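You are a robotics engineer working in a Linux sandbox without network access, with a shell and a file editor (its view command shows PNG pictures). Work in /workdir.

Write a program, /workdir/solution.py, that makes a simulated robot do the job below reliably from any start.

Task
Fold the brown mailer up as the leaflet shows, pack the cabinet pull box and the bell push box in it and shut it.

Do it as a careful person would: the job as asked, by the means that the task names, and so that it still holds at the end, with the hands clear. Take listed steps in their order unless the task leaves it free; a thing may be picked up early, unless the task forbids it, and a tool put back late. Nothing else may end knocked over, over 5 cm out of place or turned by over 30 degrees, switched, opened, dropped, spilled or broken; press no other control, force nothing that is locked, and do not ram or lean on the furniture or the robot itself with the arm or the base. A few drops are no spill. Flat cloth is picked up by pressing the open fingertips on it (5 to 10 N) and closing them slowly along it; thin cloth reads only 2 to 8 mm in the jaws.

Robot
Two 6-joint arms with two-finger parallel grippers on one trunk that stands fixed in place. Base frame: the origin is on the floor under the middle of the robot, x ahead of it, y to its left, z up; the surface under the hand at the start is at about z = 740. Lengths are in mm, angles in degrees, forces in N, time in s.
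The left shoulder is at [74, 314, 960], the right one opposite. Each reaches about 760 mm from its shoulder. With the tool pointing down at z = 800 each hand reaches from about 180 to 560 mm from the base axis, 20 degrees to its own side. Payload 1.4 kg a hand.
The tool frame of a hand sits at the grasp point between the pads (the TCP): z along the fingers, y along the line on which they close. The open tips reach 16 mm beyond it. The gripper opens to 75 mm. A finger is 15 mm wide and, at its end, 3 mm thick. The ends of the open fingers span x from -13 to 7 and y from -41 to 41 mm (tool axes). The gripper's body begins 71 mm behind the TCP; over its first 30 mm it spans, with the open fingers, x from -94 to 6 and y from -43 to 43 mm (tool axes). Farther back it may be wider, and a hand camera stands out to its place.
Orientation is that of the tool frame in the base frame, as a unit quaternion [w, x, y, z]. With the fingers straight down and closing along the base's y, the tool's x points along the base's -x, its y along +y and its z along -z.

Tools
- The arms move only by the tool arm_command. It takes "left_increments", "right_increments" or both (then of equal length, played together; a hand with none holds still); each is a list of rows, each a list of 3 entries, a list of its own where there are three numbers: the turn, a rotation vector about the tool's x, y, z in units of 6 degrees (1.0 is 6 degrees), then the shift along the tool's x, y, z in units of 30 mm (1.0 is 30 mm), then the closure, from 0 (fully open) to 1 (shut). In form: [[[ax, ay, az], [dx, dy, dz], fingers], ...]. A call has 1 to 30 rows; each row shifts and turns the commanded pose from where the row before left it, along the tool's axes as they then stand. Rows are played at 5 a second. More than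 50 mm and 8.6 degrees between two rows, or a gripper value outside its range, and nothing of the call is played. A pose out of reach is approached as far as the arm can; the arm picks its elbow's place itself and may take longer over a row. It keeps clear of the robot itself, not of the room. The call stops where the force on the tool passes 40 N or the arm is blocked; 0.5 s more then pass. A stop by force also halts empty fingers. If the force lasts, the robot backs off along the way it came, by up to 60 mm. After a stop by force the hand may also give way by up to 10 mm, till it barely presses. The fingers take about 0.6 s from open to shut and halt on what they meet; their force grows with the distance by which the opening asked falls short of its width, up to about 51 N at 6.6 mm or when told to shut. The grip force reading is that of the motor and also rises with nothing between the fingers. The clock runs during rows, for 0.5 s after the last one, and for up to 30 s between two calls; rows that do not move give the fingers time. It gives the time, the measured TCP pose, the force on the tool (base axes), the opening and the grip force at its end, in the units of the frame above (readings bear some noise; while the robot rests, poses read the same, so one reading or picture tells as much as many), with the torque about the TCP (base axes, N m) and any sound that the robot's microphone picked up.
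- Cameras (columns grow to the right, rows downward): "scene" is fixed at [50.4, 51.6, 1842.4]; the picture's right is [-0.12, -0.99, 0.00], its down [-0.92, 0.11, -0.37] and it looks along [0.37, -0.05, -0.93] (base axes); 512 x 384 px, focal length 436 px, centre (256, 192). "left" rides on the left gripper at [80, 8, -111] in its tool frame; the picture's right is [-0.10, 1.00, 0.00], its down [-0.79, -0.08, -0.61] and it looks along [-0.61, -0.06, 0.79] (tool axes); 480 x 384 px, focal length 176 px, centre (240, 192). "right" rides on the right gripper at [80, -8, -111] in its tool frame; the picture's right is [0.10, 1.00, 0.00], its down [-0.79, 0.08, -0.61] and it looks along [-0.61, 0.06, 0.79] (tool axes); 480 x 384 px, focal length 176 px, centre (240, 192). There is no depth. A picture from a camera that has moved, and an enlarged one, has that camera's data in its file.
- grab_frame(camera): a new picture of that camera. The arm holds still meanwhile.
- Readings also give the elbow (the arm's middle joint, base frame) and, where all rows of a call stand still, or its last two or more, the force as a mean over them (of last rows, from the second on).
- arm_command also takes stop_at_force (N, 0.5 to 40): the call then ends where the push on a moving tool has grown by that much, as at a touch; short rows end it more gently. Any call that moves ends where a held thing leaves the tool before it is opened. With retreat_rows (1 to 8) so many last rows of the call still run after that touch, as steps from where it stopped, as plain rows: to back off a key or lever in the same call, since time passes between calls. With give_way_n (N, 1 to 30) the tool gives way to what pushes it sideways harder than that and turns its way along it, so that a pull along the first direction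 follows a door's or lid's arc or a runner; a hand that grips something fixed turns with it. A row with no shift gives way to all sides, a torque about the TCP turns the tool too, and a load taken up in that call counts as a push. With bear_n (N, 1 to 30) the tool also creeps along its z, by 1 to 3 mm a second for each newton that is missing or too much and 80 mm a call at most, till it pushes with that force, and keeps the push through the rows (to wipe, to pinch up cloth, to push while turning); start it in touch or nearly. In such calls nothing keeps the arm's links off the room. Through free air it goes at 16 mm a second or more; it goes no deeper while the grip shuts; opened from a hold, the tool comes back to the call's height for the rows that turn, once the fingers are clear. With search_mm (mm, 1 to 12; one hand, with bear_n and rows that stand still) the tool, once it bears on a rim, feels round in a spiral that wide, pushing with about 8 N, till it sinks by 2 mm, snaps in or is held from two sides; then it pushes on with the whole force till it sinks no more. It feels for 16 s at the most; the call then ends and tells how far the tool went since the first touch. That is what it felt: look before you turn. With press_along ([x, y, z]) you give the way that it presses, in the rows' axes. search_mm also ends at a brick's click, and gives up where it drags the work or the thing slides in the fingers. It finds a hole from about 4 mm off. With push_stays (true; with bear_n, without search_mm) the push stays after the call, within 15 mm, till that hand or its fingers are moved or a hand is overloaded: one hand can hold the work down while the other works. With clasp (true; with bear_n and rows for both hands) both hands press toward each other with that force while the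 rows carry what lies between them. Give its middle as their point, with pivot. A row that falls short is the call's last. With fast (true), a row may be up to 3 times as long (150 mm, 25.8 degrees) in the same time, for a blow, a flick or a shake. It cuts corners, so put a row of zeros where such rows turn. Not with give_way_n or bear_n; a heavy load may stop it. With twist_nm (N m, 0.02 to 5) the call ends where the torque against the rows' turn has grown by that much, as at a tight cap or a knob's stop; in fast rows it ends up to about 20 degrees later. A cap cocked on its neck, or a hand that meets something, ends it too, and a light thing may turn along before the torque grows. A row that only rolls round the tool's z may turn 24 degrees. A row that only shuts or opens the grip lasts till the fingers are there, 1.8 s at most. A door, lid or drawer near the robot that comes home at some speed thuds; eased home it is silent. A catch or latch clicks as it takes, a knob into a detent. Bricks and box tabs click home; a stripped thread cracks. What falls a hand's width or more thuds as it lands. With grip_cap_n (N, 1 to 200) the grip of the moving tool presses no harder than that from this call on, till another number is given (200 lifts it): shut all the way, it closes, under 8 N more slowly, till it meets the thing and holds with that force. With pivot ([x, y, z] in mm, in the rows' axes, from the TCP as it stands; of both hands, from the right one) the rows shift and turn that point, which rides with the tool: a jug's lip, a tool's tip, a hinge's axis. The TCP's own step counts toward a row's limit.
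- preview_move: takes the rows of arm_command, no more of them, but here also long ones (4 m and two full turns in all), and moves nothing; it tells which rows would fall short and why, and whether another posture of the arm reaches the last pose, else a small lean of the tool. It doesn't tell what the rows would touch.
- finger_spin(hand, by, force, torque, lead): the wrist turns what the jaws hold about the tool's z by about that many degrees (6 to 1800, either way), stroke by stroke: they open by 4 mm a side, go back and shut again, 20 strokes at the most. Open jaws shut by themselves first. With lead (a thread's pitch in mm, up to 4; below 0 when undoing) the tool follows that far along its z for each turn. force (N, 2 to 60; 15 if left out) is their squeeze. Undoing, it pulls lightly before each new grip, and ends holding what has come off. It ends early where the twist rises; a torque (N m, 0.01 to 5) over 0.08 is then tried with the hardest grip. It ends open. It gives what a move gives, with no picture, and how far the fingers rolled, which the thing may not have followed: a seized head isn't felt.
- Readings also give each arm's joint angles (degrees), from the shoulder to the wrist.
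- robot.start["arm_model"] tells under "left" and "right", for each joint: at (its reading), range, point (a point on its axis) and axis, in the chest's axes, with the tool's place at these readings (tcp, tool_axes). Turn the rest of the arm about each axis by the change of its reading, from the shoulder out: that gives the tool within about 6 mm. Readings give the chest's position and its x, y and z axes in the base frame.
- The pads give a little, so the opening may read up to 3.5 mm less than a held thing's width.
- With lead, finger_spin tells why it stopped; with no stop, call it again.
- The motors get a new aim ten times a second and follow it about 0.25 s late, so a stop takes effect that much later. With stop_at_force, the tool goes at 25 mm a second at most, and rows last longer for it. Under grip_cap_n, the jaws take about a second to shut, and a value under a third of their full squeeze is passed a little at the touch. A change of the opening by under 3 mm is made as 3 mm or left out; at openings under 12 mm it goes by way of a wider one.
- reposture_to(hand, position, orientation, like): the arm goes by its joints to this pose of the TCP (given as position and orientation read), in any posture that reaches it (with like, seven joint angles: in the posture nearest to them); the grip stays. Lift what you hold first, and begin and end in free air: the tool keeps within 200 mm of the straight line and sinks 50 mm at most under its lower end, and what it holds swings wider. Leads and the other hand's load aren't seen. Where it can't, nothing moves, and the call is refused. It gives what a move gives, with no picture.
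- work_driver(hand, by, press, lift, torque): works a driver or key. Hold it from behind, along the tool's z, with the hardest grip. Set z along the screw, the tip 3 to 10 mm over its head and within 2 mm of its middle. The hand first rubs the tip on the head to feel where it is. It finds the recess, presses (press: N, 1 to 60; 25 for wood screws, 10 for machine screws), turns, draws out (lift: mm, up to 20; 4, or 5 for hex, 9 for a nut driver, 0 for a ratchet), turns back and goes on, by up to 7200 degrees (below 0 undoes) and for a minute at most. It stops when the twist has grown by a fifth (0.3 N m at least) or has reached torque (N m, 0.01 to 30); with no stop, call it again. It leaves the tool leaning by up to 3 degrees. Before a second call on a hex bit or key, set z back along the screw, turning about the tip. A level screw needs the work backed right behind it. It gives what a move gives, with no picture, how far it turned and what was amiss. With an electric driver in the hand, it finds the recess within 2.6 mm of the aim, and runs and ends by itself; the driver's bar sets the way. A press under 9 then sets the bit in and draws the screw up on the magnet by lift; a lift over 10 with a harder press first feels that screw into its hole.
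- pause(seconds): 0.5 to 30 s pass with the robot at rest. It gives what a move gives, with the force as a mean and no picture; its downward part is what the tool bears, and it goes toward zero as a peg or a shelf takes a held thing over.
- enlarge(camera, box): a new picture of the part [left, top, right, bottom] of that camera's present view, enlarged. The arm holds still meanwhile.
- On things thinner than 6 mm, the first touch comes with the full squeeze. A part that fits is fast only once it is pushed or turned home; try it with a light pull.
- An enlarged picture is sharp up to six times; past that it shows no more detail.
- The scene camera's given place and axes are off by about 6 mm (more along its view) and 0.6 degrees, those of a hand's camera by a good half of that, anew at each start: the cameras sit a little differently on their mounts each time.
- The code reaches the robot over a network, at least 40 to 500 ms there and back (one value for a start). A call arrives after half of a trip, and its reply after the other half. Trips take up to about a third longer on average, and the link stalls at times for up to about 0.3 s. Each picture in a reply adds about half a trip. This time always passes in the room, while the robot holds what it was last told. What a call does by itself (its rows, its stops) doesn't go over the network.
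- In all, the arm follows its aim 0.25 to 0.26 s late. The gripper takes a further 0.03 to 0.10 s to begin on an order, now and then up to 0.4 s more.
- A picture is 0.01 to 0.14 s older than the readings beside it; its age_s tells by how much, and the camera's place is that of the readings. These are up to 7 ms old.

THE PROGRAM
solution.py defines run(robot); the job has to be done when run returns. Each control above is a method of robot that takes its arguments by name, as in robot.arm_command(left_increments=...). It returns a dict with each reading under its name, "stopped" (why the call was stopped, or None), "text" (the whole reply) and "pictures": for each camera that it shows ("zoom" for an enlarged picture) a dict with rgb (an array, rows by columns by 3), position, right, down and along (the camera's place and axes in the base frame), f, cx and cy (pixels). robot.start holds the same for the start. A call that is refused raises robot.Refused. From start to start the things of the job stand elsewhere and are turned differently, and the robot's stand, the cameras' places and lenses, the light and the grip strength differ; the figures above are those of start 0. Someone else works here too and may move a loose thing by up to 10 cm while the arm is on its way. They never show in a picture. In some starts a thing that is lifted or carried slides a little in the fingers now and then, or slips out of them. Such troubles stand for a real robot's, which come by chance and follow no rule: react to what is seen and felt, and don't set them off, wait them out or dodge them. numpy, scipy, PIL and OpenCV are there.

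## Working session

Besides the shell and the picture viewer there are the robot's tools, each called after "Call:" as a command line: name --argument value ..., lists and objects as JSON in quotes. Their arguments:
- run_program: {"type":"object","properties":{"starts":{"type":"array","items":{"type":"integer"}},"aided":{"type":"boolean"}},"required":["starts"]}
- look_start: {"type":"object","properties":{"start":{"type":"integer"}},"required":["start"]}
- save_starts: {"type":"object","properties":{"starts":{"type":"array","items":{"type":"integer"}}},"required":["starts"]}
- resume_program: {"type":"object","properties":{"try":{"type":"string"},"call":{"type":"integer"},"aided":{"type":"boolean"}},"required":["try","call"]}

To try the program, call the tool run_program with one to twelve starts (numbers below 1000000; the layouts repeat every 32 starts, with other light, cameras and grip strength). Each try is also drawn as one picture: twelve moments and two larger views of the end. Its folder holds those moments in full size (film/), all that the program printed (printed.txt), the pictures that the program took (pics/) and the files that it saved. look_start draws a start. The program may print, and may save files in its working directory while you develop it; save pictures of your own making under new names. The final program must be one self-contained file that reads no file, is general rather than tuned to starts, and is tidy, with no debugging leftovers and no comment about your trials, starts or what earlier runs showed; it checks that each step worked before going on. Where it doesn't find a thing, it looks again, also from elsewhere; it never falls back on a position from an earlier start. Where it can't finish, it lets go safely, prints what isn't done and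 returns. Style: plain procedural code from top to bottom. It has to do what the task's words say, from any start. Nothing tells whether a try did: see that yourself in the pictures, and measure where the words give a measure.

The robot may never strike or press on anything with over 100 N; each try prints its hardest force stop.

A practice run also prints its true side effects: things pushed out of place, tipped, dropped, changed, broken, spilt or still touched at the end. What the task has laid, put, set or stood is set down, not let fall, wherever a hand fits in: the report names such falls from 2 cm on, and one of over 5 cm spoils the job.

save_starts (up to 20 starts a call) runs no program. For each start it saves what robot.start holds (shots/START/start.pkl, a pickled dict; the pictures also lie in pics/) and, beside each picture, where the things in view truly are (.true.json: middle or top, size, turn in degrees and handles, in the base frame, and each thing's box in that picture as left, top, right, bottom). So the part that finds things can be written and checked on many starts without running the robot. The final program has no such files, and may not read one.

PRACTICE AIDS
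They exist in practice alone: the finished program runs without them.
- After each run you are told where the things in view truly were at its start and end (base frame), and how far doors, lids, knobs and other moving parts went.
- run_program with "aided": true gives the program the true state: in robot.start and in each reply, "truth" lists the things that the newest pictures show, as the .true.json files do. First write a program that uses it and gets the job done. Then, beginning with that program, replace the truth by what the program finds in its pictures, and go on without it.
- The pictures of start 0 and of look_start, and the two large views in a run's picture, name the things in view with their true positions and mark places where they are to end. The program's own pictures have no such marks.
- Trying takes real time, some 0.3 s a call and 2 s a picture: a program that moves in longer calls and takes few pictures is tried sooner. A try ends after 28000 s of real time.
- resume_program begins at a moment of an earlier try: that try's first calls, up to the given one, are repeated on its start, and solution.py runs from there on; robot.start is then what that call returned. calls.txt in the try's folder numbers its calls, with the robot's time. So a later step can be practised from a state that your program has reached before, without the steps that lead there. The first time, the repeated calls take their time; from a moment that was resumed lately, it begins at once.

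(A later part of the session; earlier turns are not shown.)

```bash
cd /workdir; sed -n '/fold the right ears/,$p' runs/056_start19/trace.txt | cut -c1-190 | head -130
```

```text
[fold the right ears in @284 t=586 cpu=63]
  >> head pan, tilt: [-4.4, 68.8]
  >> head pan, tilt: [-4.4, 68.8]
   glance left 125 229 [4. 0.]
  >> head pan, tilt: [-4.4, 68.8]
  >> head pan, tilt: [-4.4, 68.8]
  >> head pan, tilt: [-4.4, 68.8]
    . pinch l tip=-55,-58,41 err=0,1,-0 F=4,-2,-1 g=2 436,45,742,-107,0 back=70 front=94 LFE=-42 LW=-4 RFE=-39
  >> head pan, tilt: [-4.4, 68.8]
  >> head pan, tilt: [-4.4, 68.8]
    . lean l tip=-56,-72,42 err=-1,1,2 F=2,-1,13 g=3 435,45,744,-107,2 back=70 front=74 LFE=-42 LW=-4 RFE=-39
  >> head pan, tilt: [-4.4, 68.8]
  >> head pan, tilt: [-4.4, 68.8]
  >> head pan, tilt: [-4.4, 68.8]
    . behind r tip=133,90,31 err=3,-2,6 F=1,-2,2 g=0 435,45,744,-107,2 back=70 front=74 LFE=-41
  >> head pan, tilt: [-4.4, 68.8]
    . ear 0 r tip=137,79,35 err=2,3,4 F=5,-1,-2 g=0 435,45,744,-107,1 back=72 front=75 LFE=-41 RBE=9
  >> head pan, tilt: [-4.4, 68.8]
  >> head pan, tilt: [-4.4, 68.8]
    . ear 33 r tip=129,49,38 err=-2,-2,4 F=3,-1,2 g=0 435,45,747,-107,2 front=77 LFE=-41 RBE=23 RFE=-39
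  >> head pan, tilt: [-4.4, 68.8]
  >> head pan, tilt: [-4.4, 68.8]
  >> head pan, tilt: [-4.4, 68.8]
    . ear 66 r tip=113,44,44 err=-3,10,10 F=4,-5,4 g=0 435,45,750,-107,4 back=98 front=80 LFE=-41 RBE=32 RFE=-38 RO=-3
  >> head pan, tilt: [-4.4, 68.8]
  >> head pan, tilt: [-4.4, 68.8]
  >> head pan, tilt: [-4.4, 68.8]
    . ear 99 r tip=99,42,37 err=5,13,2 F=-1,-11,3 g=0 430,54,742,-106,0 back=94 front=78 LFE=-26 RBE=46 RFE=-33
  >> head pan, tilt: [-4.4, 68.8]
  >> head pan, tilt: [-4.4, 68.8]
  >> head pan, tilt: [-4.4, 68.8]
    . ear 132 r tip=84,51,30 err=12,9,-6 F=5,-9,-0 g=0 432,59,742,-104,0 front=78 LFE=-23 RBE=62 RFE=-32
  >> head pan, tilt: [-4.4, 68.8]
  >> head pan, tilt: [-4.4, 68.8]
  >> head pan, tilt: [-4.4, 68.8]
    . ear 165 r tip=68,67,22 err=11,4,-7 F=-7,-11,6 g=0 438,66,742,-101,0 front=77 LFE=-22 RBE=64 RFE=-31
  >> head pan, tilt: [-4.4, 68.8]
    . back ear r tip=62,73,21 err=6,3,-4 F=-7,-10,6 g=0 441,70,742,-100,0 front=77 LFE=-22 RBE=65 RFE=-31
  >> head pan, tilt: [-4.4, 68.8]
  >> head pan, tilt: [-4.4, 68.8]
  >> head pan, tilt: [-4.4, 68.8]
  >> head pan, tilt: [-4.4, 68.8]
    . behind r tip=115,-107,19 err=5,-1,0 F=1,1,3 g=0 440,66,742,-103,0 back=73 front=77 LFE=-27 RBE=36 RFE=-21
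  >> head pan, tilt: [-4.4, 68.8]
  >> head pan, tilt: [-4.4, 68.8]
  >> head pan, tilt: [-4.4, 68.8]
    . ear 0 r tip=132,-72,30 err=-3,3,3 F=0,0,4 g=0 440,65,742,-103,0 back=73 front=76 LFE=-28 RBE=36 RFE=17
  >> head pan, tilt: [-4.4, 68.8]
    . ear 33 r tip=127,-53,37 err=-4,-0,3 F=0,1,3 g=0 441,65,742,-103,0 back=73 front=76 LFE=-28 RBE=36 RFE=31
  >> head pan, tilt: [-4.4, 68.8]
    . ear 66 r tip=114,-40,39 err=-1,-3,1 F=-4,-1,2 g=0 441,65,742,-103,0 back=73 front=76 LFE=-28 RBE=36 RFE=43
  >> head pan, tilt: [-4.4, 68.8]
    . ear 99 r tip=95,-38,38 err=2,-7,-2 F=-4,-4,2 g=0 441,65,742,-103,0 back=73 front=76 LFE=-28 RBE=36 RFE=63
  >> head pan, tilt: [-4.4, 68.8]
  >> head pan, tilt: [-4.4, 68.8]
  >> head pan, tilt: [-4.4, 68.8]
    . ear 132 r tip=84,-48,28 err=12,-10,-10 F=-3,-4,-3 g=0 444,65,742,-103,0 back=73 front=76 LFE=-30 RBE=36 RFE=68
  >> head pan, tilt: [-4.4, 68.8]
  >> head pan, tilt: [-4.4, 68.8]
  >> head pan, tilt: [-4.4, 68.8]
    . ear 165 r tip=77,-63,19 err=19,-7,-14 F=-2,-6,-3 g=0 445,65,742,-103,1 back=73 front=75 LFE=-31 RBE=36 RFE=65
  >> head pan, tilt: [-4.4, 68.8]
    . front ear r tip=74,-69,19 err=18,-8,-12 F=4,-5,-2 g=0 445,66,743,-104,1 back=73 front=75 LFE=-32 RBE=36 RFE=64
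  >> head pan, tilt: [-4.4, 68.8]
  >> head pan, tilt: [-4.4, 68.8]
  >> head pan, tilt: [-4.4, 68.8]
  >> head pan, tilt: [-4.4, 68.8]
  >> head pan, tilt: [-4.4, 68.8]
    . lean l tip=-63,-66,39 err=-8,-6,-3 F=-4,2,14 g=2 437,58,742,-105,0 back=72 front=94 LFE=-33 LW=-4 RBE=36 RFE=36
  >> head pan, tilt: [-4.4, 68.8]
  >> head pan, tilt: [-4.4, 68.8]
  >> head pan, tilt: [-4.4, 68.8]
  >> head pan, tilt: [-4.4, 68.8]
  >> head pan, tilt: [-4.4, 68.8]
look #74 0.72 432,62,-106 back=72 front=92 LFE=-32 LW=-5 RBE=36 RFE=37
[fold the right ears in @340 t=677 cpu=68]
  >> head pan, tilt: [-4.4, 68.8]
  >> head pan, tilt: [-4.4, 68.8]
   glance left 106 221 [5.3 0.8]
  >> head pan, tilt: [-4.4, 68.8]
  >> head pan, tilt: [-4.4, 68.8]
  >> head pan, tilt: [-4.4, 68.8]
  >> head pan, tilt: [-4.4, 68.8]
  >> head pan, tilt: [-4.4, 68.8]
    . pinch l tip=-55,-60,42 err=0,-1,-0 F=5,-1,-0 g=2 433,57,742,-107,0 back=72 LFE=-33 LW=-4 RBE=36 RFE=36
  >> head pan, tilt: [-4.4, 68.8]
  >> head pan, tilt: [-4.4, 68.8]
    . lean l tip=-57,-74,41 err=-2,-1,0 F=1,-1,10 g=2 432,56,743,-107,1 back=71 front=74 LFE=-33 LW=-4 RBE=36 RFE=36
  >> head pan, tilt: [-4.4, 68.8]
  >> head pan, tilt: [-4.4, 68.8]
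  >> head pan, tilt: [-4.4, 68.8]
    . behind r tip=138,69,33 err=3,-1,0 F=-4,-2,2 g=0 432,57,743,-107,1 back=71 front=74 LFE=-33 RBE=36 RFE=36
  >> head pan, tilt: [-4.4, 68.8]
    . ear 33 r tip=133,51,30 err=2,-0,-4 F=4,0,-3 g=0 432,57,743,-107,1 back=71 front=74 LFE=-33 RBE=37 RFE=36
  >> head pan, tilt: [-4.4, 68.8]
  >> head pan, tilt: [-4.4, 68.8]
    . ear 66 r tip=114,35,35 err=-2,1,1 F=4,-1,-4 g=0 432,57,743,-107,1 back=71 front=74 LFE=-33 RBE=75 RFE=36
  >> head pan, tilt: [-4.4, 68.8]
  >> head pan, tilt: [-4.4, 68.8]
    . ear 99 r tip=92,35,39 err=-2,6,4 F=-3,-3,1 g=0 433,57,743,-107,1 back=67 front=74 LFE=-33 RBE=107 RFE=36
  >> head pan, tilt: [-4.4, 68.8]
  >> head pan, tilt: [-4.4, 68.8]
  >> head pan, tilt: [-4.4, 68.8]
    . ear 132 r tip=74,42,35 err=2,-0,-2 F=0,0,2 g=0 433,57,743,-107,1 back=57 front=74 LFE=-33 RBE=132 RFE=36
  >> head pan, tilt: [-4.4, 68.8]
  >> head pan, tilt: [-4.4, 68.8]
  >> head pan, tilt: [-4.4, 68.8]
    . ear 165 r tip=61,63,26 err=3,0,-3 F=-3,-1,-1 g=0 435,58,743,-107,1 back=54 front=73 LFE=-34 RBE=164 RFE=36
  >> head pan, tilt: [-4.4, 68.8]
    . back ear r tip=57,72,24 err=1,3,-1 F=-6,-1,3 g=0 435,58,743,-107,1 back=46 front=73 LFE=-34 RBE=172 RFE=36
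  >> head pan, tilt: [-4.4, 68.8]
  >> head pan, tilt: [-4.4, 68.8]
  >> head pan, tilt: [-4.4, 68.8]
  >> head pan, tilt: [-4.4, 68.8]
    . behind r tip=140,-70,30 err=5,-1,1 F=1,-1,3 g=0 435,58,743,-107,1 back=52 front=73 LFE=-34 RBE=99 RFE=37
  >> head pan, tilt: [-4.4, 68.8]
    . ear 33 r tip=134,-55,34 err=3,-2,0 F=0,0,3 g=0 435,58,743,-107,1 back=52 front=73 LFE=-34 RBE=99 RFE=49
  >> head pan, tilt: [-4.4, 68.8]
    . ear 66 r tip=112,-33,43 err=-3,3,4 F=-6,-3,1 g=0 435,58,743,-107,1 back=52 front=73 LFE=-34 RBE=99 RFE=73
  >> head pan, tilt: [-4.4, 68.8]
    . ear 99 r tip=93,-30,42 err=-1,1,2 F=-5,-4,2 g=0 435,58,743,-107,1 back=52 front=73 LFE=-34 RBE=99 RFE=102
  >> head pan, tilt: [-4.4, 68.8]
    . ear 132 r tip=72,-39,40 err=-0,-1,2 F=-3,-4,1 g=0 436,58,743,-107,1 back=52 front=73 LFE=-34 RBE=99 RFE=134
  >> head pan, tilt: [-4.4, 68.8]
    . ear 165 r tip=60,-58,33 err=2,-3,0 F=2,-0,3 g=0 436,58,743,-107,1 back=52 front=73 LFE=-34 RBE=99 RFE=169
  >> head pan, tilt: [-4.4, 68.8]
    . front ear r tip=58,-60,31 err=3,2,0 F=2,-2,3 g=0 435,58,743,-107,1 back=52 front=73 LFE=-34 RBE=99 RFE=172
  >> head pan, tilt: [-4.4, 68.8]
  >> head pan, tilt: [-4.4, 68.8]
  >> head pan, tilt: [-4.4, 68.8]
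```

```bash
cd /workdir; sed -n '/shut the lid @649/,$p' runs/056_start1/trace.txt | cut -c1-170 | head -70; sed -n '/pack the bell/,$p' runs/056_start2/trace.txt | cut -c1-170 | head -60
```

```text
[shut the lid @649 t=1359 cpu=90]
    . pinch r tip=54,-61,42 err=-1,0,-0 F=-4,-2,0 g=2 426,17,742,-88,0 
    . lean r tip=55,-65,40 err=0,-3,-2 F=1,1,14 g=2 431,18,741,-90,0 
    . pinch l tip=-60,67,141 err=-3,6,7 F=-2,1,0 g=0 430,16,742,-91,0 LW=14
   HITCH the wing was missed
look #119 0.80 432,9,-89 back=92 front=90 LBE=164 LFE=155 LI=85 LO=90 LT=91 LW=11 RBE=170 RFE=88 RI=92 RO=90 RT=84  ## TRUE 423,17,741,-87,0 d=3 LFE:90
[shut the lid @682 t=1418 cpu=93]
   glance right 202 246 [4.6 0.6]
    . pinch r tip=54,-61,42 err=-1,0,0 F=-0,-0,4 g=2 425,17,741,-87,0 
    . lean r tip=56,-64,41 err=1,-3,-1 F=3,1,15 g=2 433,17,741,-91,0 
    . pinch l tip=-62,61,135 err=-5,0,1 F=-8,2,1 g=6 433,16,742,-91,0 LW=172
look #122 0.79 445,4,-91 back=90 front=90 LBE=151 LFE=89 LI=83 LO=91 LT=93 LW=172 RBE=89 RFE=160 RI=92 RO=96 RT=46  ## TRUE 435,14,742,-90,0 d=6 RT:88
    . pinch r tip=66,61,207 err=1,1,-0 F=0,1,-0 g=2 435,14,742,-90,0 LW=172
    . flap r tip=65,38,188 err=-0,-2,1 F=1,-3,2 g=2 435,14,742,-90,0 flap=84 LW=172
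    . pinch r tip=61,57,138 err=4,-3,3 F=-9,-3,1 g=6 435,13,742,-90,0 flap=43 LW=172 RW=172
look #123 0.74 443,5,-91 back=91 flap=42 front=90 LBE=158 LFE=89 LI=82 LO=91 LT=93 LW=173 RBE=85 RFE=159 RI=92 RO=96 RT=46 RW=100  ## TRUE 435,12,742,-90,0 d=2 RT:88
    . tipped l tip=-60,2,100 err=-3,-3,-5 F=-2,3,9 g=5 437,9,741,-88,0 flap=43 LW=172 lid=55 RW=100
look #124 0.73 448,-4,-88 back=90 flap=41 front=90 LBE=143 LFE=142 LI=78 LO=91 LT=96 LW=104 lid=29 RBE=84 RFE=173 RI=41 RO=95 RT=72 RW=101  ## TRUE 441,1,741,-87,0 d=0 RT
[shut the lid @755 t=1568 cpu=105]
    . tuck (48, 72) r tip=8,-45,140 err=3,-3,-5 F=-3,-2,-1 g=37 440,1,741,-87,0 flap=65 LW=103 lid=53 RW=100
    . tuck (50, 88) r tip=8,-43,126 err=4,-4,-7 F=-5,-0,-0 g=37 440,1,741,-87,0 flap=81 LW=103 lid=57 RW=100
    . tuck (52, 103) r tip=8,-35,121 err=3,-1,-3 F=-6,-3,-0 g=37 440,1,741,-87,0 flap=104 LW=103 lid=57 RW=100
    . tuck (55, 115) r tip=9,-29,115 err=4,1,-1 F=-9,-3,2 g=38 442,0,741,-86,0 flap=115 LW=103 lid=60 RW=100
    . tuck (62, 115) r tip=8,-33,101 err=3,1,-2 F=-9,-6,4 g=38 442,0,741,-86,0 flap=115 LW=103 lid=67 RW=100
    . tuck (69, 112) r tip=4,-35,91 err=-1,3,2 F=-7,-6,2 g=37 442,0,741,-86,0 flap=115 LW=103 lid=69 RW=100
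    . home r tip=11,-61,68 err=6,1,6 F=-4,-2,16 g=75 441,0,741,-86,0 flap=95 LW=103 lid=84 RW=100
look #127 0.87 449,-8,-87 back=91 flap=87 front=89 LBE=144 LFE=152 LI=87 LO=96 LT=100 LW=123 lid=82 RBE=86 RFE=85 RI=100 RO=97 RT=87 RW=101  ## TRUE 441,0,741,-86,0 d=3 L
[shut the lid @799 t=1652 cpu=109]
    . tuck (48, 72) r tip=8,-47,140 err=3,-6,-5 F=-4,-4,1 g=37 440,4,741,-87,0 flap=98 LW=103 lid=81 RW=100
    . tuck (50, 88) r tip=5,-38,133 err=-0,1,-0 F=4,3,-0 g=37 422,2,741,-86,0 flap=98 LW=103 lid=81 RW=100
    . tuck (52, 103) r tip=6,-30,127 err=2,4,2 F=-0,-2,-3 g=37 412,0,741,-84,0 flap=98 LW=103 lid=81 RW=100
    . tuck (55, 115) r tip=5,-26,119 err=0,4,3 F=2,0,2 g=37 399,-2,741,-82,0 flap=98 LW=103 lid=81 RW=100
    . tuck (62, 115) r tip=5,-33,103 err=-0,1,0 F=1,-0,2 g=37 399,-2,741,-82,0 flap=98 LW=103 lid=81 RW=100
    . tuck (69, 112) r tip=3,-35,93 err=-2,3,3 F=-2,-4,2 g=37 398,-2,741,-82,0 flap=97 LW=103 lid=81 RW=100
    . home r tip=7,-58,75 err=2,5,13 F=0,-2,19 g=74 386,-2,741,-83,0 LW=103 RW=100
look #130 0.71 406,-11,-84 back=103 flap=86 front=75 LBE=144 LFE=90 LI=91 LO=93 LT=99 LW=103 lid=79 RBE=100 RFE=79 RI=58 RO=92 RT=94 RW=115  ## TRUE 386,-2,741,-83,0 d=14
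DONE
[pack the bell push box @533 t=967 cpu=55]
    cabi true [384. 517. 750.] 180.0 0 in box [-510.  -45.    8.] err [-2.  0.  0.] 0
    bell true [ 336. -427.  750.] -180.0 0 in box [ 433. -113.    8.] err [-2. -6.  0.] 2
    . load r tip=439,-117,6 err=1,-2,-1 F=0,-1,4 g=49 433,6,741,-89,0 LW=-4
    . load r tip=9,-14,102 err=4,-3,-3 F=-6,-4,-1 g=49 433,6,741,-89,0 
    . down r tip=8,-3,14 err=3,-3,-0 F=-2,-2,6 g=49 433,6,741,-89,0 
    cabi true [384. 517. 750.] 180.0 0 in box [-510.  -45.    8.] err [-2.  0.  0.] 0
    bell true [435.   1. 753.] -89.0 0 in box [ 7. -5. 12.] err [1. 0. 0.] 0
look #87 0.79 436,8,-89 back=90 front=89 LBE=90 LFE=175 LI=89 LO=90 LT=87 LW=-3 RBE=90 RFE=147 RI=92 RO=90 RT=84  ## TRUE 430,6,741,-89,0 d=2 LFE:90 RFE:90
[make room beside it @558 t=1016 cpu=59]
    . slid r tip=5,6,14 err=-1,-0,2 F=-2,-3,3 g=0 428,6,741,-90,0 
   item bell push box [421.   1. 754.] 0.31 1
look #96 0.77 434,9,-89 back=90 front=90 LBE=90 LFE=174 LI=89 LO=90 LT=87 LW=-3 RBE=90 RFE=137 RI=91 RO=90 RT=85  ## TRUE 427,6,741,-90,0 d=2 RFE:90
   item bell push box [414.   2. 750.] 0.24 7
    cabi true [384. 517. 750.] 180.0 0 in box [-509.  -41.    8.] err [-2.  0.  0.] 0
    bell true [407.   0. 753.] -93.0 0 in box [  8. -27.  12.] err [ 7.  2. -3.] 1
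look #98 0.76 434,9,-89 back=90 front=90 LBE=90 LFE=147 LI=90 LO=90 LT=87 LW=-3 RBE=90 RFE=138 RI=89 RO=90 RT=86
[pack the cabinet pull box @588 t=1066 cpu=71]
    cabi true [384. 517. 750.] 180.0 0 in box [-509.  -41.    8.] err [-2.  2.  0.] 0
    bell true [407.   0. 753.] -93.0 0 in box [  8. -27.  12.] err [ 7.  2. -3.] 1
    . load l tip=-509,-44,6 err=3,-1,-1 F=-2,-1,2 g=0 427,6,741,-90,0 LW=-4
   HITCH the cabinet pull box is not in the fingers
look #101 0.76 433,9,-89 back=90 front=90 LBE=90 LFE=146 LI=89 LO=90 LT=87 LW=-3 RBE=90 RFE=138 RI=89 RO=90 RT=86  ## TRUE 427,6,741,-90,0 d=1 RFE:90
[pack the cabinet pull box @606 t=1102 cpu=73]
   item cabinet pull box [450. 449. 750.] 0.21 1
   HITCH the cabinet pull box is not where it was
look #104 0.75 434,9,-89 back=90 front=90 LBE=90 LFE=145 LI=89 LO=90 LT=87 LW=-3 RBE=90 RFE=136 RI=90 RO=90 RT=85
[pack the cabinet pull box @616 t=1120 cpu=76]
   item cabinet pull box [413. 447. 750.] -0.17 1
   HITCH the cabinet pull box is not where it was
look #107 0.75 434,9,-89 back=90 front=90 LBE=90 LFE=146 LI=89 LO=90 LT=87 LW=-3 RBE=90 RFE=138 RI=91 RO=90 RT=85  ## TRUE 427,6,741,-90,0 d=1 RFE:90
[pack the cabinet pull box @626 t=1139 cpu=78]
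   item cabinet pull box [450. 448. 750.] 0.19 1
   HITCH the cabinet pull box is not where it was
look #110 0.76 434,9,-89 back=90 front=90 LBE=90 LFE=146 LI=89 LO=90 LT=87 LW=-3 RBE=90 RFE=138 RI=90 RO=90 RT=85
UNFINISHED pack the cabinet pull box
```

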